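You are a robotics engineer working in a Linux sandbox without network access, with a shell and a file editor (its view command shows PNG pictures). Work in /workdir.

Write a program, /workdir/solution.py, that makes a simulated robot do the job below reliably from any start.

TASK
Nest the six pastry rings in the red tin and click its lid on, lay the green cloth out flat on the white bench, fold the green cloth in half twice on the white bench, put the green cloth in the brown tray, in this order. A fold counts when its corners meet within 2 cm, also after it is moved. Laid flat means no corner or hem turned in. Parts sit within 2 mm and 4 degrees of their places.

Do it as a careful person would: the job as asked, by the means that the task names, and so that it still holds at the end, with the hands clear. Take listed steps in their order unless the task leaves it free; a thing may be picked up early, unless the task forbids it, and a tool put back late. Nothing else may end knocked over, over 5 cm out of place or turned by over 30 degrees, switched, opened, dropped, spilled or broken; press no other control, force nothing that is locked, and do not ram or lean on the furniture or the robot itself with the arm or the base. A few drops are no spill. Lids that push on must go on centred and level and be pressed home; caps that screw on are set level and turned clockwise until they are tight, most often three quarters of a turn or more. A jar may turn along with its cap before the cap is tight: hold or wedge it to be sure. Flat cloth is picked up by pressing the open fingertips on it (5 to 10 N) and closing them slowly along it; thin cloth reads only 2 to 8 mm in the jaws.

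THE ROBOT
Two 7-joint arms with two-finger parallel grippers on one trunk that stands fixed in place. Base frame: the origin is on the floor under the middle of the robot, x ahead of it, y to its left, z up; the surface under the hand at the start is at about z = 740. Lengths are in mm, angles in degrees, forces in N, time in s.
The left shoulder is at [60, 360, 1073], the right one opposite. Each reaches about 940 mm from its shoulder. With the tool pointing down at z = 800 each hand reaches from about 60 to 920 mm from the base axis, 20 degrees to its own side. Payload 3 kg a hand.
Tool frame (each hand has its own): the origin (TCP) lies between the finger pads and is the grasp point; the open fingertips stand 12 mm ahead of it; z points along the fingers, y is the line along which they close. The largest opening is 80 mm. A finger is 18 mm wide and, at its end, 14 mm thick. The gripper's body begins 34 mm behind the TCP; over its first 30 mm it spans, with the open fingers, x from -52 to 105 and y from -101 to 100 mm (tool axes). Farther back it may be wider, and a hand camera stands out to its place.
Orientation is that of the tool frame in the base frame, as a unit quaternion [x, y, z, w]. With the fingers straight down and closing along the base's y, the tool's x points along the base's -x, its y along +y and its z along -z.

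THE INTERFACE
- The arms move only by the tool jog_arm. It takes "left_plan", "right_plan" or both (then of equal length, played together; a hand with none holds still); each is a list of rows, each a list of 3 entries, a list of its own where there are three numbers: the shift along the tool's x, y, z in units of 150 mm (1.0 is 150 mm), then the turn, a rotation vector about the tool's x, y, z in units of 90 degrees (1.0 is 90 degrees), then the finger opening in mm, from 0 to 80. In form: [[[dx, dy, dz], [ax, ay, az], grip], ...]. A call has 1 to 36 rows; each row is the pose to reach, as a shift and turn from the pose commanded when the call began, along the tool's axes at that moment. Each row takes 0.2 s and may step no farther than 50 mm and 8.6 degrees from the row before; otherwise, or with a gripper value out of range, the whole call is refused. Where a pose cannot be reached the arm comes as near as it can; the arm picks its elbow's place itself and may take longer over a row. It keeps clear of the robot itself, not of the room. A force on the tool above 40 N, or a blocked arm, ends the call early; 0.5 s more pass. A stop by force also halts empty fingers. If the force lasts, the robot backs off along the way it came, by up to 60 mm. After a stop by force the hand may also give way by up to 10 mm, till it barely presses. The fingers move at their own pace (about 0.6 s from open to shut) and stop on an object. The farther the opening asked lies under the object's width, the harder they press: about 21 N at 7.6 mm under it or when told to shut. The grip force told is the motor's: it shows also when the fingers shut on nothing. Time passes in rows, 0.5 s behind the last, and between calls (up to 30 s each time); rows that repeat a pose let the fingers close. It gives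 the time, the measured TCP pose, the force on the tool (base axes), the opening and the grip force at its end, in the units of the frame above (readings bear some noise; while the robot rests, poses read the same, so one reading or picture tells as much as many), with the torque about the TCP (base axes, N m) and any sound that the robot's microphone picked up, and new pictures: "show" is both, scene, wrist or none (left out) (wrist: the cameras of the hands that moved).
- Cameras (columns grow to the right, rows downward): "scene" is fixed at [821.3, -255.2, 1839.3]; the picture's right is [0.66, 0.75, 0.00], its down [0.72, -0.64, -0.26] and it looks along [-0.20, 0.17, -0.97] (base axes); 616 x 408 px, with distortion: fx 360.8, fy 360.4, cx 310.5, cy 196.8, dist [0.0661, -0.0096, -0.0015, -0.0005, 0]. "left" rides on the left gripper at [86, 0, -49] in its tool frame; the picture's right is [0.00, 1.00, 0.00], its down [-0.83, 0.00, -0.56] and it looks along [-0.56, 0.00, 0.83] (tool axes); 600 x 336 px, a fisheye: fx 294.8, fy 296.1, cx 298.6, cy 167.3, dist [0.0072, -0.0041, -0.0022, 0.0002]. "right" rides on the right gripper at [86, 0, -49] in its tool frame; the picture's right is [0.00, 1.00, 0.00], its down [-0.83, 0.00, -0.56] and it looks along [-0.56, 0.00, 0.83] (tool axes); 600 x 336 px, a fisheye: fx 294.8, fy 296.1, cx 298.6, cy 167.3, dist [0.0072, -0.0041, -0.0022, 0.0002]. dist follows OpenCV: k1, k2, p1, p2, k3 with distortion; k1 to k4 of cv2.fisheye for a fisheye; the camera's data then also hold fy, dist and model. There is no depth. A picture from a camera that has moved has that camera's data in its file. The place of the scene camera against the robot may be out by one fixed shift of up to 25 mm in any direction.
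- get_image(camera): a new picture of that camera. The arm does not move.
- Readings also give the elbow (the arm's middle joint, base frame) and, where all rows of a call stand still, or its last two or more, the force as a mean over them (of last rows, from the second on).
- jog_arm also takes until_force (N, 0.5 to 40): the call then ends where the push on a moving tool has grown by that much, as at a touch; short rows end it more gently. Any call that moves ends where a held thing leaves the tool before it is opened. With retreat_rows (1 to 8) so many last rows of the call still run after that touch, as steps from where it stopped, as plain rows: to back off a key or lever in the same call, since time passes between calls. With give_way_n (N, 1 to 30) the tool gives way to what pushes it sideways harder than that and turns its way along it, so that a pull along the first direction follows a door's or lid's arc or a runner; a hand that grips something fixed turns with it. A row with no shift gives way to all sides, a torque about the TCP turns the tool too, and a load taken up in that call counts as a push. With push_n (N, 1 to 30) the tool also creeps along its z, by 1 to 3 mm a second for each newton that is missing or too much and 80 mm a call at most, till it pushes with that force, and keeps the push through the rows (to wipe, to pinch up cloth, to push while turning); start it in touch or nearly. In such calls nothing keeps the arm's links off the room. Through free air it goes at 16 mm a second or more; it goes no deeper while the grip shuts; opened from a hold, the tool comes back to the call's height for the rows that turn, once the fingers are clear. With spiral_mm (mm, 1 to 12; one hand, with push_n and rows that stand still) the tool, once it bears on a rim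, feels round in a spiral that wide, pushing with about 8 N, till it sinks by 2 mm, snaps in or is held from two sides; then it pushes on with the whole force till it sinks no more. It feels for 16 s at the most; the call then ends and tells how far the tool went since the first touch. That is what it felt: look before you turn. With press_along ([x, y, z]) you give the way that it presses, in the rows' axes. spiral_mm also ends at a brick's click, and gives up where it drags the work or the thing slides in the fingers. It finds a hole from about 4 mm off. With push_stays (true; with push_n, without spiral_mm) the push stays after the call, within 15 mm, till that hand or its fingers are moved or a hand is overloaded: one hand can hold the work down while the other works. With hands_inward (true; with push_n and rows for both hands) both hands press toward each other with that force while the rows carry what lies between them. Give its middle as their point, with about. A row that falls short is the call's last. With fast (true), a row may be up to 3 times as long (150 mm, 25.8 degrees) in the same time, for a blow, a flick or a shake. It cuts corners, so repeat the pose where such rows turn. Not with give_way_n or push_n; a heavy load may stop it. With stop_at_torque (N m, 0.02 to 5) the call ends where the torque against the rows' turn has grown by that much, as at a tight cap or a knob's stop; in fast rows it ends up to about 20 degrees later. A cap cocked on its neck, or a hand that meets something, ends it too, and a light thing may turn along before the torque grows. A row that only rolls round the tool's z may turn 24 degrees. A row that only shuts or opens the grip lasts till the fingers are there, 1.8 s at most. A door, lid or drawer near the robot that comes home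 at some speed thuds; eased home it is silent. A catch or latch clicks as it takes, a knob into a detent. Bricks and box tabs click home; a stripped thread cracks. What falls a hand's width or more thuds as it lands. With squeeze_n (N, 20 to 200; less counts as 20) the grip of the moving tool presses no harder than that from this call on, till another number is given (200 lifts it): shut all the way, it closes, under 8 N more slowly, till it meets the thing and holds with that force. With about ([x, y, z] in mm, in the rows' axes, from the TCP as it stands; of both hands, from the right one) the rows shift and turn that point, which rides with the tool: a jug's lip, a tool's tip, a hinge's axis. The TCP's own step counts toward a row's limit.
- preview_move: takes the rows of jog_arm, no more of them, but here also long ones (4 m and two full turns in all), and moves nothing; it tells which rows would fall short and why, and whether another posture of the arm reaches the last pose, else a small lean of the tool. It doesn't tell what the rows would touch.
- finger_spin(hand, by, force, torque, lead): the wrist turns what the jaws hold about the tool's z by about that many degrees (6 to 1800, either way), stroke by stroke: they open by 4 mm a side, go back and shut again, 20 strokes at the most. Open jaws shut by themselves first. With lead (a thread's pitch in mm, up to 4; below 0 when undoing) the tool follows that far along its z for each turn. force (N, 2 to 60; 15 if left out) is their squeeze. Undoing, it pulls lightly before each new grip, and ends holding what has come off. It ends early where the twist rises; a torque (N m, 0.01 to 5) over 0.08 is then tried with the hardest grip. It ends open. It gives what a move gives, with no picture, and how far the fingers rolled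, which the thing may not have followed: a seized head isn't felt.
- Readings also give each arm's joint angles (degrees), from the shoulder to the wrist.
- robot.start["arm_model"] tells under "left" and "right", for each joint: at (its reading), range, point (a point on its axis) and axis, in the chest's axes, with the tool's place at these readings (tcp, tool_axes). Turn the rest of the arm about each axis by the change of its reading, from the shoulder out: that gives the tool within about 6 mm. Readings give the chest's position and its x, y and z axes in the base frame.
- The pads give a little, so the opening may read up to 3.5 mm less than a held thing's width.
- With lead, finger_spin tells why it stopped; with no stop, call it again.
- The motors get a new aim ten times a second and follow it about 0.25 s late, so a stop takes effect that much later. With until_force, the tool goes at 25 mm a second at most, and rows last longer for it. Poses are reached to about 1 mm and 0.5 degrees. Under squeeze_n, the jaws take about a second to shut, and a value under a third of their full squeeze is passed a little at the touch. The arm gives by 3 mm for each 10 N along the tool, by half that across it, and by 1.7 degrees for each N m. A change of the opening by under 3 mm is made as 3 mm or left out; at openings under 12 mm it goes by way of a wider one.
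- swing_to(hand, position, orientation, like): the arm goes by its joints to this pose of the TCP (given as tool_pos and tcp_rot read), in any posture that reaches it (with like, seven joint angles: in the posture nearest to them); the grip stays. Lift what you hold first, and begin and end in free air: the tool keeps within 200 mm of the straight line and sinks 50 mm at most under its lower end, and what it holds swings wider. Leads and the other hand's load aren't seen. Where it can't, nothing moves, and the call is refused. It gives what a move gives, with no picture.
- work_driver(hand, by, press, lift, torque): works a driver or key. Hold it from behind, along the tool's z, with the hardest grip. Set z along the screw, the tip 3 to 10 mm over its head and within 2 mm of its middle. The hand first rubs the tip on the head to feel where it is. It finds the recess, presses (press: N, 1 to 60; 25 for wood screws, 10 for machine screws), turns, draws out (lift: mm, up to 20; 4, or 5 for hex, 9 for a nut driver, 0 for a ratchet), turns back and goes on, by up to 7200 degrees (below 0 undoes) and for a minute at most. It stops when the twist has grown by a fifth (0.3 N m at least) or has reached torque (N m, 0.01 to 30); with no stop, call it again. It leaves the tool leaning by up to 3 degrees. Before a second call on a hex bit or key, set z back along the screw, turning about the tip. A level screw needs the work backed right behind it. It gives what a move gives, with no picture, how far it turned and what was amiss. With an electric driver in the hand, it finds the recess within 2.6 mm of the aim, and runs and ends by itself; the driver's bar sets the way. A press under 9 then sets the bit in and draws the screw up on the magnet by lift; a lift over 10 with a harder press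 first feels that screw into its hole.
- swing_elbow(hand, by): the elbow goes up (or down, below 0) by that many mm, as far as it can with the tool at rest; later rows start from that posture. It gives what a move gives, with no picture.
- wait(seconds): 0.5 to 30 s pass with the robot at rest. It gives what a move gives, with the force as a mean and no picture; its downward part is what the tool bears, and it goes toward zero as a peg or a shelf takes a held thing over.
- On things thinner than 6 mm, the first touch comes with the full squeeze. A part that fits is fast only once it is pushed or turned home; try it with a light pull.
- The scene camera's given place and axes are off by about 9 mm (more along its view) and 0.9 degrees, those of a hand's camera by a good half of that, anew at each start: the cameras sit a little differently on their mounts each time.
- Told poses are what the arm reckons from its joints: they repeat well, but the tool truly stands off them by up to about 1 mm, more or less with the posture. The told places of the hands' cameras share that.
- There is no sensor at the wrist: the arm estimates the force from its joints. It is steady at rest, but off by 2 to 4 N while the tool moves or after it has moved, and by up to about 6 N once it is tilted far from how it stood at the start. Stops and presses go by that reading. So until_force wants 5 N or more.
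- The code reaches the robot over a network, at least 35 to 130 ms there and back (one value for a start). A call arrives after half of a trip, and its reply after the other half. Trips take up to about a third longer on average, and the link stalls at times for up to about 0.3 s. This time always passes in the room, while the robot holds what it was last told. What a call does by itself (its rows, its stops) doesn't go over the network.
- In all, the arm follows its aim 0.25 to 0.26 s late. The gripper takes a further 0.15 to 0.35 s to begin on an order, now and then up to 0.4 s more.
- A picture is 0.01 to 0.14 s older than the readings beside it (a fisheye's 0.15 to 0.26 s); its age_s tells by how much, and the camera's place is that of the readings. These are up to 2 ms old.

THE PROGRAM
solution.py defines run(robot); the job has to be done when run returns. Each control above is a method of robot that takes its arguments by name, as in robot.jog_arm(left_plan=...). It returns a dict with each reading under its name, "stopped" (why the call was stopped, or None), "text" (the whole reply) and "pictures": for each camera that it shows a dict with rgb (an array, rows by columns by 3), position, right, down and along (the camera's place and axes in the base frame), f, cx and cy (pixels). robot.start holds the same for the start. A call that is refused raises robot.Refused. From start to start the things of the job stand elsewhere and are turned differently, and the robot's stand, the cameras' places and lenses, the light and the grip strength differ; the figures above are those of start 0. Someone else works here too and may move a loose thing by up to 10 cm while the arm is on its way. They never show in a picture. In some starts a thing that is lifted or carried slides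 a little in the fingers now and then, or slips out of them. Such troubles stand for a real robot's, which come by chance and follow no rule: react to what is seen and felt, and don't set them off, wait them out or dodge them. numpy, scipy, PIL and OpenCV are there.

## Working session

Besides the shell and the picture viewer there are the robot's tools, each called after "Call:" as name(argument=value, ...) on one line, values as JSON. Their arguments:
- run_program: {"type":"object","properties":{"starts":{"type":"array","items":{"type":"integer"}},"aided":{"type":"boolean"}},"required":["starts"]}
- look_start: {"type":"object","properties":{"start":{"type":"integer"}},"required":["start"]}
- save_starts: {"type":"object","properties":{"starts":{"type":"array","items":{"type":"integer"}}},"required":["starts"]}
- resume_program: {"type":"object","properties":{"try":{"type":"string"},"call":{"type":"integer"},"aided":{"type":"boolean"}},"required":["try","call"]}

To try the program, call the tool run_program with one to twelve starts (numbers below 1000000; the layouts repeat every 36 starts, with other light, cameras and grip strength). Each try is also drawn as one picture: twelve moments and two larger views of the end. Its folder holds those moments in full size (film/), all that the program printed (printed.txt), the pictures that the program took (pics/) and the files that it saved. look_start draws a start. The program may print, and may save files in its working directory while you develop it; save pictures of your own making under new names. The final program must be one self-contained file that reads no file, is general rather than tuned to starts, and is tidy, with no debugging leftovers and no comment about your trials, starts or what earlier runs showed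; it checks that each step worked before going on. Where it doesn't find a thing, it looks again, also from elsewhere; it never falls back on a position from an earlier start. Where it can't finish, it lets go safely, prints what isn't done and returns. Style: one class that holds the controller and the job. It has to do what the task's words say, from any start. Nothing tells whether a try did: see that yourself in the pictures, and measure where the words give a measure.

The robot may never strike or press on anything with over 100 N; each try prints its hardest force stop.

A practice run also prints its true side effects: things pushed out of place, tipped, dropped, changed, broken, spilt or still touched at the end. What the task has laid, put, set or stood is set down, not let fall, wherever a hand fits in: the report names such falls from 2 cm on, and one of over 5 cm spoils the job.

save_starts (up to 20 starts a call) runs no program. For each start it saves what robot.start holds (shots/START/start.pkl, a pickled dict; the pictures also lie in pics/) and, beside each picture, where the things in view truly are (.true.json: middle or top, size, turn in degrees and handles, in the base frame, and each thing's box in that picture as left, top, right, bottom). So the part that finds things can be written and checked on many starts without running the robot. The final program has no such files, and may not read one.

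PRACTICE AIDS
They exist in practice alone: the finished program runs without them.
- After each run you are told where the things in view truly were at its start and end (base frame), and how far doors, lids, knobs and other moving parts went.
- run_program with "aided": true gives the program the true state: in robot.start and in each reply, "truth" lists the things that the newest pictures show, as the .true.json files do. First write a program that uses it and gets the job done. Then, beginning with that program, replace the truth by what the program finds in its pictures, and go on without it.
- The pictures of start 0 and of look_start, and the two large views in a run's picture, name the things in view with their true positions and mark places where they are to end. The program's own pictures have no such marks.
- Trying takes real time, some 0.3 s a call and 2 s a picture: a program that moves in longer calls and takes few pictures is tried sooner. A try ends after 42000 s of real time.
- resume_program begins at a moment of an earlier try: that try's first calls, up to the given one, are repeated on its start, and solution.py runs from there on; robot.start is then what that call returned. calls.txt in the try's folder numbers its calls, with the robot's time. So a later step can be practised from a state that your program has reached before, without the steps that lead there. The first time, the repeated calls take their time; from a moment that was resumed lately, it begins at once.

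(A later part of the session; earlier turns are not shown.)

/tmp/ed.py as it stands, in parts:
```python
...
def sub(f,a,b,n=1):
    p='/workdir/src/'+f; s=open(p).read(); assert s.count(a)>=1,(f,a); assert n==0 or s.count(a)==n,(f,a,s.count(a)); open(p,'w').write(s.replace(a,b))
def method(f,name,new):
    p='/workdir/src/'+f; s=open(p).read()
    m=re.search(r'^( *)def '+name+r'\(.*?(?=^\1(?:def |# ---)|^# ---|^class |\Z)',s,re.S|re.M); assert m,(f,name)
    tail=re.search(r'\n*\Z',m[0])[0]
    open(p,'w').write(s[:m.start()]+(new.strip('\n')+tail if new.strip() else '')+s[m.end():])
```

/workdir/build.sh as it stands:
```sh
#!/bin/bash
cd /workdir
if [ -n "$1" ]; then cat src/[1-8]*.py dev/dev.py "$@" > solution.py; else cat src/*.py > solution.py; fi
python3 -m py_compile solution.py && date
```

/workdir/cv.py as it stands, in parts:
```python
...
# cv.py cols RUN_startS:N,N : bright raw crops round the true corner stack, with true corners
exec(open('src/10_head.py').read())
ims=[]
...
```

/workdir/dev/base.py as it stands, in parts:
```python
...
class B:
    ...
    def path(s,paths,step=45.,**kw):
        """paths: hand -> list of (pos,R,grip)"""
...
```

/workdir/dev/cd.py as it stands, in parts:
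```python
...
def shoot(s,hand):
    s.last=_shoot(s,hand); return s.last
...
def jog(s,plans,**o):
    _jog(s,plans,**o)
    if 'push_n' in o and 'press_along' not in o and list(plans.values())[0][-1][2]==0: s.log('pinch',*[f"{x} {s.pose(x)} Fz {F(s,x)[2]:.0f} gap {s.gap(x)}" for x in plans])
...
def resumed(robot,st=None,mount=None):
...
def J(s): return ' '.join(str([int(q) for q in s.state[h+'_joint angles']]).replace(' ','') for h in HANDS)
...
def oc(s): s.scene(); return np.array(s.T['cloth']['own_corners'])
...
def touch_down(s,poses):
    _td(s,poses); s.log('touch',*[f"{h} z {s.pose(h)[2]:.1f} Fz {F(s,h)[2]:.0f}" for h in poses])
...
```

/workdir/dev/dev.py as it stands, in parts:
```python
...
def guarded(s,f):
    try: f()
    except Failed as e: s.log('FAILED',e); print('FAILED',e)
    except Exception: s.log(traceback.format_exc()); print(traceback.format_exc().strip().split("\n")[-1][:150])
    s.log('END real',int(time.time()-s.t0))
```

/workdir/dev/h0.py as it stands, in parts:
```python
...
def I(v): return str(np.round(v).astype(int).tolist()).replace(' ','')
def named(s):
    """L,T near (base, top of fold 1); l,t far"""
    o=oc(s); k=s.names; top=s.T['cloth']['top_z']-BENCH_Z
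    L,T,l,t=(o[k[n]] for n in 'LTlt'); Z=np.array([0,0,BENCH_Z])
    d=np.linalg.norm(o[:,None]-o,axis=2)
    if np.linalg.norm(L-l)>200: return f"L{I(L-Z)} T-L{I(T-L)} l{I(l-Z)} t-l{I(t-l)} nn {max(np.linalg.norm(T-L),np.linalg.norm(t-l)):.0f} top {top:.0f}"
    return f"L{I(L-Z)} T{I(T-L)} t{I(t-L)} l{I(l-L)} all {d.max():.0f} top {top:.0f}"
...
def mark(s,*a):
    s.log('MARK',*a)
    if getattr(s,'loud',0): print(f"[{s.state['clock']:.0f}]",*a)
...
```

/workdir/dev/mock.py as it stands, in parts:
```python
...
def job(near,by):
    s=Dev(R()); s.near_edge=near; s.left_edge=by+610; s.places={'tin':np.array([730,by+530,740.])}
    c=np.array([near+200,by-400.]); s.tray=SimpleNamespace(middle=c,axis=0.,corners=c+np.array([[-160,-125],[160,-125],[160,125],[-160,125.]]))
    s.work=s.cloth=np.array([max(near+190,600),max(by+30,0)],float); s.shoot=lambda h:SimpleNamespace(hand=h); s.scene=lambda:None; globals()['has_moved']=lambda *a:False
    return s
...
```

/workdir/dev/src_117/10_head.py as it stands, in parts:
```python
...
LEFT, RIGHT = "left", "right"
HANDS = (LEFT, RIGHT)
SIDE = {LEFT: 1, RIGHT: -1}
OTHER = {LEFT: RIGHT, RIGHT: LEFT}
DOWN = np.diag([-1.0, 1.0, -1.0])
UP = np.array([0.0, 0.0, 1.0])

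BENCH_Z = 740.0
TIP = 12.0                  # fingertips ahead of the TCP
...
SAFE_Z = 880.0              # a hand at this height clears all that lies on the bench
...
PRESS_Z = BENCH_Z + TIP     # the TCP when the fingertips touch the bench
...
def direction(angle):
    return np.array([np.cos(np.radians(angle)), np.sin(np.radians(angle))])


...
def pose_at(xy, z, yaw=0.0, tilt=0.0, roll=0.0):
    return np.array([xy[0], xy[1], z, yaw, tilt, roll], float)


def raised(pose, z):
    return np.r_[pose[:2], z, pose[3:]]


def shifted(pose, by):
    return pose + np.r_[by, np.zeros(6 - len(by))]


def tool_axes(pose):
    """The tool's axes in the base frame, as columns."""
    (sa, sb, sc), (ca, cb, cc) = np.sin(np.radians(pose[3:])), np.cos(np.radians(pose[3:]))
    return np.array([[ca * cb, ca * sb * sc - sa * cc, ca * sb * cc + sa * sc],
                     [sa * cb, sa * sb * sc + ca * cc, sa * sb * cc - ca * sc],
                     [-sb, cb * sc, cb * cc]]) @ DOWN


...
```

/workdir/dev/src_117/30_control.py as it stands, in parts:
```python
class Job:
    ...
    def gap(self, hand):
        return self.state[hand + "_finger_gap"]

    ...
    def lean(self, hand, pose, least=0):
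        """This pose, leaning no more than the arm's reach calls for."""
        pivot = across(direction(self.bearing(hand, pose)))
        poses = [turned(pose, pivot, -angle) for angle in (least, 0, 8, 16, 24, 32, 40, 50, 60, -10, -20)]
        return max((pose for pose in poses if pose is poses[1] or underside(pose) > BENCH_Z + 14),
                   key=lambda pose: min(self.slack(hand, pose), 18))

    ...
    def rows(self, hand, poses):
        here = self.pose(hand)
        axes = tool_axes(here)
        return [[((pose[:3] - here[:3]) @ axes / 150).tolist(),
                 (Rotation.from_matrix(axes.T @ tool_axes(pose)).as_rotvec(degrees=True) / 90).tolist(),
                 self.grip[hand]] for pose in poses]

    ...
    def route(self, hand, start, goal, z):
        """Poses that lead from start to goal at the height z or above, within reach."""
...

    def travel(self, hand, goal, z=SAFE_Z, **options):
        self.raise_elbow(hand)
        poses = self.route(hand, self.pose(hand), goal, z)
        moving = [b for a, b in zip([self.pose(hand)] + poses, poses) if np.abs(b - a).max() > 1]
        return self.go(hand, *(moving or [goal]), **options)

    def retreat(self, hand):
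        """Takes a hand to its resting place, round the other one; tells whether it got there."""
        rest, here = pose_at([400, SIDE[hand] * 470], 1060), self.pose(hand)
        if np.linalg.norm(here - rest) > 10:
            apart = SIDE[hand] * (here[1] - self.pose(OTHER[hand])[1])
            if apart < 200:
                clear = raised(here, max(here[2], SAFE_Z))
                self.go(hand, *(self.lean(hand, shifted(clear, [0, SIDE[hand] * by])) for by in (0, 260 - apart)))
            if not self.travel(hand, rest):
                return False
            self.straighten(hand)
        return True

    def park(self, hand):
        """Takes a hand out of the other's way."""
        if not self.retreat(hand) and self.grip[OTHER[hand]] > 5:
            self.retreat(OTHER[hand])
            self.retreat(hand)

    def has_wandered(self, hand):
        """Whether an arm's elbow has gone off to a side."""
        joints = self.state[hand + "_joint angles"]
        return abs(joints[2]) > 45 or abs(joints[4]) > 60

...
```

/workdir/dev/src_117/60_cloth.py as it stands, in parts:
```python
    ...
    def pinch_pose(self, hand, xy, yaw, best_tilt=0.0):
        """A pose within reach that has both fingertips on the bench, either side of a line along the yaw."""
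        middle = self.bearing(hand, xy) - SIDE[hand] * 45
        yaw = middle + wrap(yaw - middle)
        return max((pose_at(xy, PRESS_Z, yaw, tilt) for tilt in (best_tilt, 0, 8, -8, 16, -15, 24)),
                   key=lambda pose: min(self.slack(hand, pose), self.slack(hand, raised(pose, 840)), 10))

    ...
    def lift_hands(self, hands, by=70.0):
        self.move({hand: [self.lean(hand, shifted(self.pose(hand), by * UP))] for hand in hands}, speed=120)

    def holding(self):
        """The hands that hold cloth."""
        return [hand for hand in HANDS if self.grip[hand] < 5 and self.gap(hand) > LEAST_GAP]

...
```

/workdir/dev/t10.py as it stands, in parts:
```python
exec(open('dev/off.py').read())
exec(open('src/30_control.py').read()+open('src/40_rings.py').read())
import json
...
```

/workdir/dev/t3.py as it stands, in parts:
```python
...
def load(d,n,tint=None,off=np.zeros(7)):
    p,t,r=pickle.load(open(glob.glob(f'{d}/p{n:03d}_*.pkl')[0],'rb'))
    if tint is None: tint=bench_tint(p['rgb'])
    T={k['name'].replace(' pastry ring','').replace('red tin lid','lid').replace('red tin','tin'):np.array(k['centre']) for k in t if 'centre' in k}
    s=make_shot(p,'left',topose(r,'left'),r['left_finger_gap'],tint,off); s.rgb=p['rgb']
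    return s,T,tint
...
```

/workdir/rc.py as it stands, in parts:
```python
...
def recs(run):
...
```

```bash
cd /workdir; python3 - <<'E'
exec(open('dev/ed.py').read())
f='30_control.py'
method(f,'travel','''
    def travel(self, hand, goal, z=SAFE_Z, **options):
        """Takes a hand to a pose by way of the height z, anew if its shoulder winds up; tells whether it got there."""
        def go():
            poses = self.route(hand, self.pose(hand), goal, z)
            moving = [b for a, b in zip([self.pose(hand)] + poses, poses) if np.abs(b - a).max() > 1]
            return self.go(hand, *(moving or [goal]), **options)

        arrived = go()
        return go() if self.straighten(hand, 80) else arrived
''')
method(f,'retreat','''
    def retreat(self, hand):
        """Takes a hand to its resting place, round the other one; tells whether it got there."""
        here = self.pose(hand)
        if np.linalg.norm(here - REST[hand]) > 10:
            apart = SIDE[hand] * (here[1] - self.pose(OTHER[hand])[1])
            if apart < 200:
                clear = raised(here, max(here[2], SAFE_Z))
                self.go(hand, *(self.lean(hand, shifted(clear, [0, SIDE[hand] * by])) for by in (0, 260 - apart)))
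            if not self.travel(hand, REST[hand]):
                return False
            self.straighten(hand, 45)
        return True
''')
method(f,'has_wandered','')
method(f,'raise_elbow','')
method(f,'straighten','''
    def straighten(self, hand, limit):
        """Brings the elbow of an empty arm that has turned by over this angle back on top; tells whether it did."""
        joints, here = self.state[hand + "_joint angles"], self.pose(hand)
        if max(abs(joints[2]), 0.75 * abs(joints[4])) < limit or self.load[hand] or hand in self.holding():
            return False
        if here[2] < 1020:
            self.go(hand, self.lean(hand, raised(here, 1020)))
        for pose in (self.pose(hand), REST[hand]):
            bearing = self.bearing(hand, pose)
            like = [-SIDE[hand] * bearing, 0, 0, 135, 0, 45, SIDE[hand] * (pose[3] - bearing)]
            with suppress(self.robot.Refused):
                self.state = self.robot.swing_to(
                    hand=hand, position=pose[:3].tolist(), like=[float(q) for q in like],
                    orientation=Rotation.from_matrix(tool_axes(pose)).as_quat().tolist())
                return True
        return False
''')
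sub('10_head.py','''UP = np.array([0.0, 0.0, 1.0])
''','''UP = np.array([0.0, 0.0, 1.0])
REST = {hand: np.array([400.0, SIDE[hand] * 470.0, 1060.0, 0.0, 0.0, 0.0]) for hand in HANDS}
''')
E
sed -n 118,175p src/30_control.py; grep -n "self.load\[" src/*.py; grep -n "self.travel(" src/40_rings.py src/50_room.py; sed -n 110,175p src/10_head.py
```

```text
        for radius in (560, 460, 660):
            easy = [np.r_[self.shoulder[hand][:2] + radius * direction(bearing), end[2:]]
                    for bearing, end in zip(bearings, ends)]
            routes.append([ends[0], *easy, ends[1]])
        return max(routes, key=lambda poses: min(self.path_slack(hand, poses), 0)) + [goal]

    def travel(self, hand, goal, z=SAFE_Z, **options):
        """Takes a hand to a pose by way of the height z, anew if its shoulder winds up; tells whether it got there."""
        def go():
            poses = self.route(hand, self.pose(hand), goal, z)
            moving = [b for a, b in zip([self.pose(hand)] + poses, poses) if np.abs(b - a).max() > 1]
            return self.go(hand, *(moving or [goal]), **options)

        arrived = go()
        return go() if self.straighten(hand, 80) else arrived

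    def retreat(self, hand):
        """Takes a hand to its resting place, round the other one; tells whether it got there."""
        here = self.pose(hand)
        if np.linalg.norm(here - REST[hand]) > 10:
            apart = SIDE[hand] * (here[1] - self.pose(OTHER[hand])[1])
            if apart < 200:
                clear = raised(here, max(here[2], SAFE_Z))
                self.go(hand, *(self.lean(hand, shifted(clear, [0, SIDE[hand] * by])) for by in (0, 260 - apart)))
            if not self.travel(hand, REST[hand]):
                return False
            self.straighten(hand, 45)
        return True

    def park(self, hand):
        """Takes a hand out of the other's way."""
        if not self.retreat(hand) and self.grip[OTHER[hand]] > 5:
            self.retreat(OTHER[hand])
            self.retreat(hand)

    def straighten(self, hand, limit):
        """Brings the elbow of an empty arm that has turned by over this angle back on top; tells whether it did."""
        joints, here = self.state[hand + "_joint angles"], self.pose(hand)
        if max(abs(joints[2]), 0.75 * abs(joints[4])) < limit or self.load[hand] or hand in self.holding():
            return False
        if here[2] < 1020:
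            self.go(hand, self.lean(hand, raised(here, 1020)))
        for pose in (self.pose(hand), REST[hand]):
            bearing = self.bearing(hand, pose)
            like = [-SIDE[hand] * bearing, 0, 0, 135, 0, 45, SIDE[hand] * (pose[3] - bearing)]
            with suppress(self.robot.Refused):
                self.state = self.robot.swing_to(
                    hand=hand, position=pose[:3].tolist(), like=[float(q) for q in like],
                    orientation=Rotation.from_matrix(tool_axes(pose)).as_quat().tolist())
                return True
        return False

    # ------------------------------------------------------------ cameras

    def shoot(self, hand):
        picture = self.robot.get_image(camera=hand)["pictures"][hand]
        if hand not in self.tint:
            self.tint[hand] = bench_tint(picture["rgb"])
src/30_control.py:156:        if max(abs(joints[2]), 0.75 * abs(joints[4])) < limit or self.load[hand] or hand in self.holding():
src/40_rings.py:216:        self.load[hand] = name
src/40_rings.py:222:        name, start = self.load[hand], self.pose(hand)
src/40_rings.py:254:        name = self.load[hand]
src/40_rings.py:272:        self.load[hand] = None
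src/40_rings.py:277:        name = self.load[hand]
src/40_rings.py:285:        lid = self.load[hand] == "lid"
src/40_rings.py:367:        name = self.load[hand]
src/40_rings.py:376:        if self.load[hand] is not None:
src/40_rings.py:234:            self.travel(hand, goal, z, speed=170, dwell=3)
src/40_rings.py:335:            self.travel(hand, shifted(grasp, 22 * UP), z=0)
src/40_rings.py:426:        self.travel(hand, shifted(pick, (radius + 16) * UP), z=pick[2] + 60, speed=150)
src/50_room.py:72:            self.travel(RIGHT, shifted(path[0], 24 * UP), z=830, dwell=2)


def pose_at(xy, z, yaw=0.0, tilt=0.0, roll=0.0):
    return np.array([xy[0], xy[1], z, yaw, tilt, roll], float)


def raised(pose, z):
    return np.r_[pose[:2], z, pose[3:]]


def shifted(pose, by):
    return pose + np.r_[by, np.zeros(6 - len(by))]


def tool_axes(pose):
    """The tool's axes in the base frame, as columns."""
    (sa, sb, sc), (ca, cb, cc) = np.sin(np.radians(pose[3:])), np.cos(np.radians(pose[3:]))
    return np.array([[ca * cb, ca * sb * sc - sa * cc, ca * sb * cc + sa * sc],
                     [sa * cb, sa * sb * sc + ca * cc, sa * sb * cc - ca * sc],
                     [-sb, cb * sc, cb * cc]]) @ DOWN


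def turned(pose, pivot, angle):
    """A pose leaned by an angle about a level axis through its TCP."""
    turn = Rotation.from_rotvec(np.r_[pivot, 0.0] * angle, degrees=True).as_matrix()
    yaw, tilt, roll = Rotation.from_matrix(turn @ tool_axes(pose) @ DOWN).as_euler("ZYX", degrees=True)
    return np.r_[pose[:3], pose[3] + wrap(yaw - pose[3]), tilt, roll]


def underside(pose):
    """The height of the lowest corner of the gripper's body."""
    body = np.array([[x, y, -34.0] for x in (-52, 105) for y in (-100, 100)])
    return pose[2] + (body @ tool_axes(pose)[2]).min()


# ---------------------------------------------------------------- pictures

def lens_angle(shot, theta):
    k, t2 = shot.dist, theta * theta
    return theta * (1 + t2 * (k[0] + t2 * (k[1] + t2 * (k[2] + t2 * k[3]))))


def project(shot, points):
    """Pixels at which a hand camera sees points."""
    local = (np.asarray(points, float) - shot.eye) @ shot.axes.T
    radial = np.maximum(np.hypot(local[..., 0], local[..., 1]), 1e-9)
    scale = lens_angle(shot, np.minimum(np.arctan2(radial, local[..., 2]), 1.6)) / radial
    return local[..., :2] * scale[..., None] * shot.focal + shot.centre


def unproject(shot, pixels, z):
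    """Where the rays through pixels meet the level z."""
    plane = (np.asarray(pixels, float) - shot.centre) / shot.focal
    seen = np.maximum(np.linalg.norm(plane, axis=-1), 1e-9)
    theta = seen
    for _ in range(4):
        theta = theta + seen - lens_angle(shot, theta)
    rays = np.concatenate([plane * (np.sin(theta) / seen)[..., None],
                           np.cos(theta)[..., None]], axis=-1) @ shot.axes
    return shot.eye + rays * ((z - shot.eye[2]) / np.minimum(rays[..., 2:], -1e-3))


def sample(image, pixels, outside=0.0):
    """An image's values at pixels, interpolated."""
    flat = np.asarray(pixels, np.float32).reshape(-1, 2)
    rows = np.resize(flat, (-(-len(flat) // 512), 512, 2))
```

```bash
cd /workdir; cat > dev/o0.py <<'E'
def fold1_state(robot):
    s=resumed(robot,27); s.loud=1; s.limit=9999; s.names=dict(T=1,L=2,t=0,l=3); return s
def knead(s,hand,legs,push=7.5,step=5.):
    """legs: (opening, shift)"""
    here=s.pose(hand); g=min(s.gap(hand),80); poses=[here]*4; gaps=[s.grip[hand]]*3
    for o,by in legs:
        n=max(2,int(np.ceil(abs(o-g)/step)))
        for k in np.arange(1,n+1)/n: poses.append(shifted(here,k*np.array(by))); gaps.append(g+k*(o-g))
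        here,g=poses[-1],o; poses.append(here); gaps.append(g)
    gaps+=[g]*2; poses+=[here]
    s.jog({hand:[r[:2]+[float(x)] for r,x in zip(s.rows(hand,poses),gaps)]},push_n=push); s.grip[hand]=g
def over_tip(s,name,way,depth=34,opening=46):
    o=oc(s); tip=o[s.names[name],:2]; w=direction(way); s.grip[LEFT]=opening
    p=s.pinch_pose(LEFT,tip+depth*w,way); s.travel(LEFT,raised(p,PRESS_Z+48),z=PRESS_Z+48); s.touch_down({LEFT:p}); return w
def nudge_b(s,name,way,e,depth=34,opening=46,least=16,k=.4):
    e=np.array(e,float); w=over_tip(s,name,way,depth,opening); a=k*(opening-least)*w
    knead(s,LEFT,[(least,a+e/2)]); mark(s,'  B shut',s.shoot(LEFT).n,s.gap(LEFT),named(s))
    knead(s,LEFT,[(opening,-a+e/2)]); s.lift_hands([LEFT],40); mark(s,'B',name,I(e),named(s))
def nudge_a(s,name,way,e,depth=34,opening=46,k=.4,lift=8):
    e=np.array(e,float); w=over_tip(s,name,way,depth,opening); a=k*(opening-4)*w
    knead(s,LEFT,[(0,a)],step=8); p=s.pose(LEFT); mark(s,'  A shut',s.shoot(LEFT).n,s.gap(LEFT),named(s))
    s.go(LEFT,shifted(p,lift*UP),shifted(p,np.r_[e,lift]),shifted(p,np.r_[e,0]),speed=25,dwell=1); mark(s,'  A moved',s.shoot(LEFT).n,s.gap(LEFT),named(s))
    knead(s,LEFT,[(opening,-a)],step=8); s.lift_hands([LEFT],40); mark(s,'A',name,I(e),named(s))
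def flip_test(s):
    s.park(LEFT); p=pose_at([700,-120],960,170); s.grip[RIGHT]=74.; s.travel(RIGHT,p); mark(s,'before',J(s))
    try: s.state=s.robot.swing_to(hand=RIGHT,position=p[:3].tolist(),orientation=s.state['right_tcp_rot'],like=[160.,-60,-131,78,-48,61,-101])
    except s.robot.Refused as e: mark(s,'refused',e)
    mark(s,'flipped',J(s)); r=s.travel(RIGHT,raised(p,880)); mark(s,'after',r,J(s),s.pose(RIGHT))
E
cat > dev/o1.py <<'E'
def test(s):
    mark(s,named(s)); s.park(RIGHT)
    nudge_b(s,'T',-45,(0,10))
    nudge_b(s,'t',-135,(0,10))
    nudge_a(s,'t',-135,(0,-10))
    nudge_a(s,'T',-45,(0,12))
    nudge_b(s,'T',-45,(0,-10))
    flip_test(s)
def run(robot):
    s=fold1_state(robot); guarded(s,lambda:test(s))
E
./build.sh dev/cd.py dev/h0.py dev/o0.py dev/o1.py; cat dev/mock.py | head -40
```

```text
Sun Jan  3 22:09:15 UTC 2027
# crude dry run of the cloth motions: perfect arm, no pictures
import sys,types,numpy as np,pickle
src=open('/workdir/solution.py').read(); import os; os.chdir('/tmp'); exec(src)
class R:
    class Refused(Exception): pass
    def __init__(s): s.start=pickle.load(open('/workdir/shots/10/start.pkl','rb')); s.st=dict(s.start); s.short=0; s.bad=[]
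    def jog_arm(s,fast=False,**k):
        st=dict(s.st); n=0
        for h in HANDS:
            rows=k.get(h+'_plan')
            if not rows: continue
            n=len(rows); assert 1<=n<=36,n
            a=np.array([[0]*6]+[[*r[0],*r[1]] for r in rows],float); d=np.diff(a,axis=0); m=3 if fast else 1
            assert np.linalg.norm(d[:,:3],axis=1).max()*150<=50*m+.01,('long row',np.linalg.norm(d[:,:3],axis=1).max()*150)
            rr=Rotation.from_rotvec(a[:,3:]*90,degrees=True); assert np.degrees((rr[:-1].inv()*rr[1:]).magnitude()).max()<=8.6*m,('turn',np.degrees((rr[:-1].inv()*rr[1:]).magnitude()))
            A=Rotation.from_quat(st[h+'_tcp_rot']); p0=np.array(st[h+'_tool_pos']); y0=Dev.me.pose(h)[3]
            for i in range(1,n+1):
                p=p0+A.apply(a[i,:3]*150); B=A*rr[i]; e=Rotation.from_matrix(B.as_matrix()@DOWN).as_euler('ZYX',degrees=True); y0+=wrap(e[0]-y0)
                sl=Dev.me.slack(h,np.r_[p,y0,e[1:]])
                if sl<-2: s.short=min(s.short,sl); s.bad.append((round(sl),h,p.round().tolist(),round(y0),e[1:].round().tolist()))
            st[h+'_tool_pos']=p.tolist(); st[h+'_tcp_rot']=B.as_quat().tolist(); st[h+'_finger_gap']=max(rows[-1][2],2.4)
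            q=list(st[h+'_joint angles']); q[6]=SIDE[h]*(y0-Dev.me.bearing(h,p)); st[h+'_joint angles']=q
        st['clock']+=n*.2+.6; st['stopped']=None; st['text']=''; s.st=st; return st
def job(near,by):
    s=Dev(R()); s.near_edge=near; s.left_edge=by+610; s.places={'tin':np.array([730,by+530,740.])}
    c=np.array([near+200,by-400.]); s.tray=SimpleNamespace(middle=c,axis=0.,corners=c+np.array([[-160,-125],[160,-125],[160,125],[-160,125.]]))
    s.work=s.cloth=np.array([max(near+190,600),max(by+30,0)],float); s.shoot=lambda h:SimpleNamespace(hand=h); s.scene=lambda:None; globals()['has_moved']=lambda *a:False
    return s
def rect(mid,L=490,B=350,ang=90):
    m=np.zeros(MAP_SHAPE,np.uint8); a,b=direction(ang),direction(ang+90)
    cv2.fillPoly(m,[to_cells(np.array([mid+i*a*L/2+j*b*B/2 for i,j in((1,1),(-1,1),(-1,-1),(1,-1))])).round().astype(np.int32)],1); return border(m)
```

```bash
cd /workdir; cat > /tmp/m11.py <<'E'
exec(open('/workdir/dev/mock.py').read())
s=job(320,-10); s.loud=1; s.names=dict(T=1,L=2,t=0,l=3)
s.T['cloth']=dict(own_corners=[[754,88,745],[409,84,745],[407,95,741],[763,90,741]],top_z=755)
s.shoot=lambda h:SimpleNamespace(hand=h,n=0)
def sw(**k): return s.state
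s.robot.swing_to=sw
test(s); print(s.robot.bad[:5])
E
python3 /tmp/m11.py | cut -c1-150
```

```text
[0] L[407,95,1] T-L[2,-11,4] l[763,90,1] t-l[-9,-2,4] nn 12 top 15
[12]   B shut 0 16.0 L[407,95,1] T-L[2,-11,4] l[763,90,1] t-l[-9,-2,4] nn 12 top 15
[16] B T [0,10] L[407,95,1] T-L[2,-11,4] l[763,90,1] t-l[-9,-2,4] nn 12 top 15
[27]   B shut 0 16.0 L[407,95,1] T-L[2,-11,4] l[763,90,1] t-l[-9,-2,4] nn 12 top 15
[31] B t [0,10] L[407,95,1] T-L[2,-11,4] l[763,90,1] t-l[-9,-2,4] nn 12 top 15
[39]   A shut 0 2.4 L[407,95,1] T-L[2,-11,4] l[763,90,1] t-l[-9,-2,4] nn 12 top 15
[41]   A moved 0 2.4 L[407,95,1] T-L[2,-11,4] l[763,90,1] t-l[-9,-2,4] nn 12 top 15
[45] A t [0,-10] L[407,95,1] T-L[2,-11,4] l[763,90,1] t-l[-9,-2,4] nn 12 top 15
[55]   A shut 0 2.4 L[407,95,1] T-L[2,-11,4] l[763,90,1] t-l[-9,-2,4] nn 12 top 15
[57]   A moved 0 2.4 L[407,95,1] T-L[2,-11,4] l[763,90,1] t-l[-9,-2,4] nn 12 top 15
[61] A T [0,12] L[407,95,1] T-L[2,-11,4] l[763,90,1] t-l[-9,-2,4] nn 12 top 15
[70]   B shut 0 16.0 L[407,95,1] T-L[2,-11,4] l[763,90,1] t-l[-9,-2,4] nn 12 top 15
[74] B T [0,-10] L[407,95,1] T-L[2,-11,4] l[763,90,1] t-l[-9,-2,4] nn 12 top 15
[82] before [4,-19,5,148,2,50,-17] [16,18,4,89,-1,71,-149]
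[82] flipped [4,-19,5,148,2,50,-17] [16,18,4,89,-1,71,-149]
[83] after True [4,-19,5,148,2,50,-17] [16,18,4,89,-1,71,-149] [ 700. -120.  880.  170.    0.    0.]
[]
```

Call:
resume_program(try="106_start27", call=434, aided=true)

```text
start 27: the program ran to its end; ended at 905 s after 71 calls; force stops 4, the hardest at 48 N; side effects: none; picture: runs/118_start27/film.png
truly, at the start (base frame, mm): red tin middle [520.0, 266.0, 750.0], turned -20.0 degrees; purple pastry ring middle [623.0, 287.0, 755.0], turned 5.0 degrees; green pastry ring middle [376.0, 263.0, 755.0], turned -68.0 degrees; yellow pastry ring middle [446.0, 399.0, 755.0], turned -130.0 degrees; orange pastry ring middle [666.0, 416.0, 755.0], turned 42.0 degrees; pink pastry ring middle [537.0, 479.0, 755.0], turned 57.0 degrees; teal pastry ring middle [602.0, 146.0, 755.0], turned 48.0 degrees; red tin lid middle [747.0, 204.0, 764.0], turned -171.0 degrees; green cloth middle [585.0, -75.0, 760.0], its own corners [[497.0, 20.0, 741.0], [618.0, -23.0, 741.0], [642.0, -65.0, 760.0], [501.0, -171.0, 742.0]], 22% lying open; white bench top [660.0, -10.0, 740.0], turned -90.0 degrees; shift tray top [520.0, -410.0, 744.0], turned -90.0 degrees; brown tray middle [520.0, -410.0, 755.0], turned -90.0 degrees
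truly, at the end (base frame, mm): red tin middle [523.0, 465.0, 750.0], turned -26.0 degrees; red tin lid middle [523.0, 465.0, 774.0], turned -176.0 degrees; green cloth middle [584.0, -18.0, 743.0], its own corners [[754.0, 89.0, 752.0], [409.0, 98.0, 743.0], [417.0, 109.0, 744.0], [761.0, 95.0, 743.0]], 50% lying open; white bench top [660.0, -10.0, 740.0], turned -90.0 degrees; shift tray top [520.0, -410.0, 744.0], turned -90.0 degrees; brown tray middle [520.0, -410.0, 755.0], turned -90.0 degrees
[796] L[407,95,4] T-L[2,-11,0] l[763,90,1] t-l[-9,-2,7] nn 12 top 16
[811]   B shut 4 15.8 L[428,86,23] T-L[-5,-16,1] l[759,92,1] t-l[-9,-2,6] nn 17 top 24
[816] B T [0,10] L[408,101,6] T-L[-2,-11,0] l[760,91,1] t-l[-8,-2,6] nn 11 top 15
[828]   B shut 8 15.6 L[412,103,6] T-L[-4,-12,0] l[748,84,18] t-l[-15,-8,8] nn 19 top 26
[832] B t [0,10] L[410,102,7] T-L[-4,-12,0] l[760,99,2] t-l[-9,-3,7] nn 13 top 16
[842]   A shut 12 2.6 L[415,105,6] T-L[-4,-11,-2] l[748,89,17] t-l[-13,-5,8] nn 16 top 26
[844]   A moved 14 2.6 L[415,105,6] T-L[-4,-12,0] l[747,77,17] t-l[-15,-3,7] nn 17 top 29
[849] A t [0,-10] L[415,105,6] T-L[-4,-12,0] l[756,95,3] t-l[-5,-9,8] nn 13 top 15
[861]   A shut 18 3.7 L[426,90,12] T-L[4,-13,9] l[757,95,3] t-l[-5,-7,10] nn 16 top 29
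[863]   A moved 20 3.7 L[429,105,5] T-L[1,-16,17] l[758,96,3] t-l[-6,-8,9] nn 23 top 28
[868] A T [0,12] L[419,114,5] T-L[-8,-11,1] l[761,95,3] t-l[-6,-8,9] nn 14 top 14
[878]   B shut 24 16.5 L[425,100,9] T-L[3,-17,13] l[761,95,3] t-l[-7,-6,9] nn 22 top 26
[882] B T [0,-10] L[417,109,4] T-L[-8,-11,-1] l[761,95,3] t-l[-7,-6,9] nn 14 top 15
[891] before [-15,-33,-2,153,-1,60,-17] [14,30,6,92,-4,57,-147]
[897] flipped [-15,-33,-2,153,-1,60,-16] [153,-50,-115,89,-47,70,-124]
[905] after True [-15,-33,-2,153,-1,60,-17] [17,36,3,95,-3,48,-147] [ 699.9 -120.4  880.7  170.1    0.1    0.2]
```

```bash
cd /workdir; cat /tmp/c.py; python3 /tmp/c.py 117 | cut -c1-170; cat hv.py; cat dev/off.py; cat rc.py; grep -n "  !" runs/118_start27/log.txt | cut -c1-200
```

```text
import sys; sys.path.insert(0,'/workdir')
from rc import *
for num in (0,1):
  for k,rs in recs(sys.argv[1]).items():
    g=lambda kind:[r for r in rs if r['kind']==kind and r.get('number')==num]
    if not g('folded') : continue
    p=g('pinched')[0]; r=g('released')[0]; fs=g('follow'); irs=g('ironed'); u=g('folded')[0]['onward']; v=np.array([-u[1],u[0]])
    M=np.array([[*u,0],[*v,0],[0,0,1]])
    for h,top,bot in ((('left','T','L'),('right','t','l')) if num==0 else (('left','l','L'),('left','t','T'))):
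        Z=np.array([0,0,740]); P=np.r_[p['poses'][h][:2],740]; H=np.r_[r['poses'][h][:2],740]
        f0=M@(P-fs[0]['true'][top]); 
        i={'T':0,'t':0,'L':0,'l':0} if num==0 else {'l':0,'t':1,'L':0,'T':1}
        e0=M@(fs[0]['stacks'][h][i[top]]-fs[0]['true'][top]); e1=M@(fs[-1]['stacks'][h][i[bot]]-r['true'][bot])
        F=M@(irs[1]['true'][top]-H); dr=M@(irs[1]['true'][bot]-r['true'][bot])
        print(k[0][-3:],top,'flap',I(f0[:2]),'gap',p['gaps'][h=='right'],'pin',I(M@(p['true'][top]-P)),'est',I(e0[:2]),I(e1[:2]),'rel',I(M@(r['true'][top]-H)),'i1',I(M@(irs[0]['true'][top]-H)),'i2',I(F),'drag',I(dr[:2]),'C',I([F[0]-dr[0]-f0[0],F[1]-dr[1]+f0[1]]),'=>',I(M@(irs[1]['true'][top]-irs[1]['true'][bot])))
  print()
144 T flap [87,-22] gap 3.2 pin [-26,19,1] est [2,2] [-2,5] rel [-37,7,9] i1 [30,9,7] i2 [86,8,1] drag [2,-4] C [-3,-9] => [-9,-3,5]
144 t flap [82,25] gap 2.7 pin [-18,-28,1] est [-4,4] [1,2] rel [-16,-37,6] i1 [29,-36,6] i2 [88,-26,9] drag [-1,-8] C [8,6] => [-1,15,8]
147 T flap [83,-24] gap 3.3 pin [-23,22,11] est [-2,-1] [-6,-2] rel [-32,19,14] i1 [33,16,13] i2 [94,14,5] drag [0,-3] C [11,-7] => [-3,-1,1]
147 t flap [86,23] gap 3.3 pin [-22,-20,12] est [0,3] [-1,5] rel [-31,-24,11] i1 [38,-20,22] i2 [92,-31,8] drag [-3,-5] C [9,-3] => [0,6,7]
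148 T flap [86,-23] gap 3.0 pin [-18,21,2] est [1,1] [-9,6] rel [-41,15,5] i1 [82,6,4] i2 [81,7,3] drag [3,-6] C [-8,-9] => [-22,4,-4]
148 t flap [88,20] gap 10.9 pin [-25,-21,1] est [0,-1] [-1,3] rel [-35,-20,6] i1 [78,-22,5] i2 [79,-25,4] drag [-6,-10] C [-3,5] => [-10,13,3]
150 T flap [86,-23] gap 2.6 pin [-17,24,3] est [0,0] [-41,6] rel [-17,13,10] i1 [58,2,30] i2 [79,20,5] drag [-5,-1] C [-2,-1] => [-49,15,-11]
150 t flap [86,21] gap 3.4 pin [-19,-18,3] est [0,0] [5,5] rel [-29,-21,9] i1 [85,4,10] i2 [92,-4,10] drag [-1,-4] C [7,21] => [4,27,3]
152 T flap [83,-29] gap 3.8 pin [-21,28,2] est [-1,-5] [0,0] rel [-47,3,6] i1 [98,11,5] i2 [97,14,5] drag [2,5] C [12,-20] => [3,-9,4]
152 t flap [86,24] gap 2.6 pin [-16,-23,4] est [-1,3] [-1,0] rel [-17,-26,9] i1 [41,-17,17] i2 [67,-23,14] drag [40,17] C [-58,-16] => [-66,-10,13]
153 T flap [74,-24] gap 2.6 pin [-19,33,2] est [-11,0] [2,3] rel [-3,22,30] i1 [20,27,15] i2 [77,17,3] drag [-3,-3] C [7,-3] => [-8,2,-3]
153 t flap [87,20] gap 2.9 pin [-27,-19,8] est [0,2] [4,-6] rel [-31,-17,10] i1 [31,-20,10] i2 [91,-28,11] drag [-4,-10] C [8,2] => [6,3,0]
154 T flap [84,-25] gap 2.9 pin [-16,25,2] est [0,-1] [-2,1] rel [-17,20,13] i1 [20,18,11] i2 [75,17,2] drag [-4,4] C [-5,-12] => [-13,2,0]
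154 t flap [88,22] gap 3.5 pin [-17,-23,2] est [1,2] [-1,1] rel [-24,-22,4] i1 [28,-23,9] i2 [89,-22,9] drag [-3,-8] C [5,8] => [-3,7,8]
157 T flap [87,-23] gap 2.8 pin [-28,21,2] est [2,0] [-6,-1] rel [-32,16,11] i1 [29,11,6] i2 [87,4,14] drag [-2,0] C [2,-19] => [-8,-13,11]
157 t flap [86,22] gap 8.8 pin [-21,-25,1] est [-1,1] [-14,-5] rel [-22,-25,4] i1 [23,-23,14] i2 [79,-31,6] drag [-4,-5] C [-3,-4] => [-24,-4,5]
165 T flap [84,-25] gap 3.0 pin [-16,24,7] est [-1,-1] [-9,2] rel [-26,18,13] i1 [23,15,14] i2 [107,7,1] drag [1,-8] C [21,-10] => [6,0,0]
165 t flap [87,20] gap 3.2 pin [-16,-23,4] est [1,-1] [3,3] rel [-15,-24,12] i1 [47,-22,5] i2 [111,-16,4] drag [-4,-7] C [28,12] => [24,23,-3]
173 T flap [83,-25] gap 3.2 pin [-28,24,2] est [-2,-2] [-1,-3] rel [-30,24,17] i1 [17,23,8] i2 [89,8,5] drag [0,2] C [6,-19] => [-2,-8,0]
173 t flap [85,23] gap 2.6 pin [-24,-22,11] est [-1,2] [16,-12] rel [-31,-16,12] i1 [87,-8,7] i2 [95,-19,11] drag [-3,-7] C [12,11] => [19,-3,10]

144 l flap [86,22] gap 4.2 pin [-25,-22,1] est [1,-2] [0,-2] rel [-9,-21,6] i1 [31,-12,23] i2 [85,-15,18] drag [-2,-1] C [1,8] => [6,10,17]
144 t flap [71,21] gap 4.2 pin [-1,-19,1] est [-4,-3] [0,-6] rel [-4,-11,14] i1 [93,-7,-6] i2 [92,-7,-7] drag [0,1] C [21,13] => [14,6,-11]
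147 l flap [84,24] gap 8.9 pin [-31,-22,1] est [0,1] [-7,1] rel [-33,-23,12] i1 [56,-22,26] i2 [68,-29,22] drag [-3,0] C [-13,-5] => [-19,-8,20]
147 t flap [78,23] gap 8.9 pin [-18,-23,3] est [-5,2] [-5,-6] rel [-26,-20,21] i1 [85,-23,6] i2 [84,-26,7] drag [-1,1] C [7,-4] => [-3,-11,4]
148 l flap [86,22] gap 5.0 pin [-27,-18,1] est [2,-2] [4,15] rel [-22,-8,7] i1 [40,-7,16] i2 [102,-4,14] drag [3,4] C [13,13] => [20,18,9]
148 t flap [74,11] gap 5.0 pin [-13,-8,1] est [-7,-6] [1,-22] rel [-13,-2,17] i1 [106,1,3] i2 [104,1,2] drag [2,4] C [29,7] => [21,0,0]
150 l flap [89,14] gap 4.1 pin [-29,-9,4] est [4,-9] [4,1] rel [-36,4,15] i1 [28,-2,10] i2 [100,-8,11] drag [-2,-3] C [13,9] => [35,18,4]
150 t flap [62,20] gap 4.1 pin [-2,-12,9] est [0,-2] [-11,-48] rel [-14,-11,24] i1 [87,-13,14] i2 [87,-16,3] drag [-4,-1] C [29,5] => [6,-44,2]
154 l flap [86,23] gap 8.2 pin [-30,-22,1] est [1,0] [-2,1] rel [-28,-22,11] i1 [54,-9,38] i2 [79,-24,12] drag [-6,-1] C [0,0] => [0,4,11]
154 t flap [79,20] gap 8.2 pin [-16,-20,2] est [-4,-1] [-5,-2] rel [-15,-17,16] i1 [83,-21,4] i2 [84,-22,4] drag [2,0] C [4,-2] => [-7,-8,2]
157 l flap [85,23] gap 3.8 pin [-21,-20,1] est [0,0] [-1,-1] rel [-33,-12,6] i1 [61,-3,32] i2 [75,-12,22] drag [-5,1] C [-4,10] => [-12,0,18]
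157 t flap [91,0] gap 3.8 pin [-25,0,2] est [2,-4] [3,-5] rel [-29,12,13] i1 [98,8,1] i2 [96,8,1] drag [-3,0] C [9,7] => [21,13,-8]
165 l flap [87,19] gap 4.2 pin [-27,-17,4] est [9,-7] [2,11] rel [-22,-14,13] i1 [65,-14,22] i2 [64,-20,15] drag [-5,0] C [-18,-2] => [-12,5,14]
165 t flap [64,42] gap 4.2 pin [-15,-27,9] est [-23,24] [0,2] rel [-16,-24,25] i1 [80,-35,14] i2 [78,-37,12] drag [0,0] C [14,5] => [-3,-6,11]
173 l flap [73,10] gap 3.8 pin [-11,-9,0] est [-13,-12] [-8,0] rel [2,-8,7] i1 [45,-16,13] i2 [78,-11,23] drag [-5,-2] C [10,0] => [-4,13,20]
173 t flap [74,29] gap 3.8 pin [-13,-29,3] est [-3,4] [4,-4] rel [-5,-24,16] i1 [95,-29,7] i2 [93,-29,7] drag [4,1] C [15,0] => [9,-10,3]

import sys
exec(open('dev/off.py').read())
# hv.py cols RUN_startS:N,N : bright crops of what is in the jaws
ims=[]
for it in sys.argv[2:]:
    st,ns=it.split(':')
    for n in ns.split(','):
        s=load(st,n); im=s.rgb[150:336,60:540,::-1].astype(np.float32); m=colour_mask(s,'cloth')[150:336,60:540]>.5
        im=np.ascontiguousarray(np.clip(im*130/np.median(im[m][:,1]),0,255).astype(np.uint8))
        for q in project(s,np.array(s.T['cloth']['own_corners'],float)): cv2.circle(im,(int(q[0]-60),int(q[1]-150)),2,(0,0,255),-1)
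        cv2.putText(im,f"{st[:3]}_{st[-2:]}:{n}",(3,14),0,.5,(255,0,0),1); ims.append(im)
cv2.imwrite('view/a.png',mont(ims,int(sys.argv[1])))
import pickle,glob,sys,os
exec(open('/workdir/src/10_head.py').read())
for _f in sorted(glob.glob('/workdir/src/2*.py')): exec(open(_f).read())
sys.path.insert(0,'/workdir')
from mont import mont
np.set_printoptions(precision=2, suppress=True, linewidth=200)
def tname(n): return n.replace(' pastry ring','').replace('red tin lid','lid').replace('red tin','tin').replace('green cloth','cloth')
def load(d,n,mount=None):
    f=glob.glob(f'/workdir/runs/{d}/p{int(n):03d}_*.pkl')[0]
    p,t,m=pickle.load(open(f,'rb'))
    s=make_shot(p,m['hand'],m['pose'],m['gap'],m['tint'],m['mount'] if mount is None else mount)
    s.rgb=p['rgb']; s.T={tname(x['name']):x for x in t or []}; s.meta=m
    return s
def big(s,k=3): return cv2.resize(cv2.cvtColor(s.rgb,cv2.COLOR_RGB2BGR),None,fx=k,fy=k,interpolation=cv2.INTER_CUBIC)
def dots(im,px,c,k=3,r=2):
    for p in np.reshape(px,(-1,2)): cv2.circle(im,tuple(int(round(v)) for v in (p+.5)*k-.5),r,c,-1)
import pickle,glob,numpy as np
np.set_printoptions(precision=0,suppress=True,linewidth=200)
def recs(run):
    out={}
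    for f in sorted(glob.glob(f'/workdir/runs/{run}_*/rec.pkl')):
        with open(f,'rb') as h:
            while True:
                try: r=pickle.load(h)
                except EOFError: break
                out.setdefault((f.split('/')[-2],r['cycle']),[]).append(r)
    return out
def I(v): return str(np.round(v).astype(int).tolist()).replace(' ','')
```

```bash
cd /workdir; cat > /tmp/e.py <<'E'
import sys; sys.path.insert(0,'/workdir')
from rc import *
for num in (0,1):
  for k,rs in recs('117').items():
    g=lambda kind:[r for r in rs if r['kind']==kind and r.get('number')==num]
    if g('folded'): print(num,k,[r['n'] for r in g('follow')])
E
python3 /tmp/e.py
```

```text
0 ('117_start144', 1) [83, 86, 88, 90]
0 ('117_start147', 1) [66, 69, 71, 73]
0 ('117_start148', 1) [67, 70, 72, 74]
0 ('117_start150', 1) [79, 82, 84, 86]
0 ('117_start152', 1) [83, 86, 88, 90]
0 ('117_start153', 1) [96, 99, 101, 103]
0 ('117_start154', 1) [77, 80, 82, 84]
0 ('117_start157', 1) [71, 74, 76, 78]
0 ('117_start165', 1) [83, 86, 88, 90]
0 ('117_start173', 2) [109, 112, 114, 116]
1 ('117_start144', 1) [103, 105, 106]
1 ('117_start147', 1) [86, 88, 89]
1 ('117_start148', 1) [87, 89, 90]
1 ('117_start150', 1) [99, 101, 102]
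1 ('117_start154', 1) [97, 99, 100]
1 ('117_start157', 1) [91, 93, 94]
1 ('117_start165', 1) [103, 105, 106]
1 ('117_start173', 2) [129, 131, 132]
```

```bash
cd /workdir; python3 hv.py 4 117_start144:89,90 117_start147:72,73 117_start148:73,74 117_start150:85,86 117_start152:89,90 117_start153:102,103 117_start154:83,84 117_start157:77,78 117_start165:89,90 117_start173:115,116
```

```text
(no output)
```

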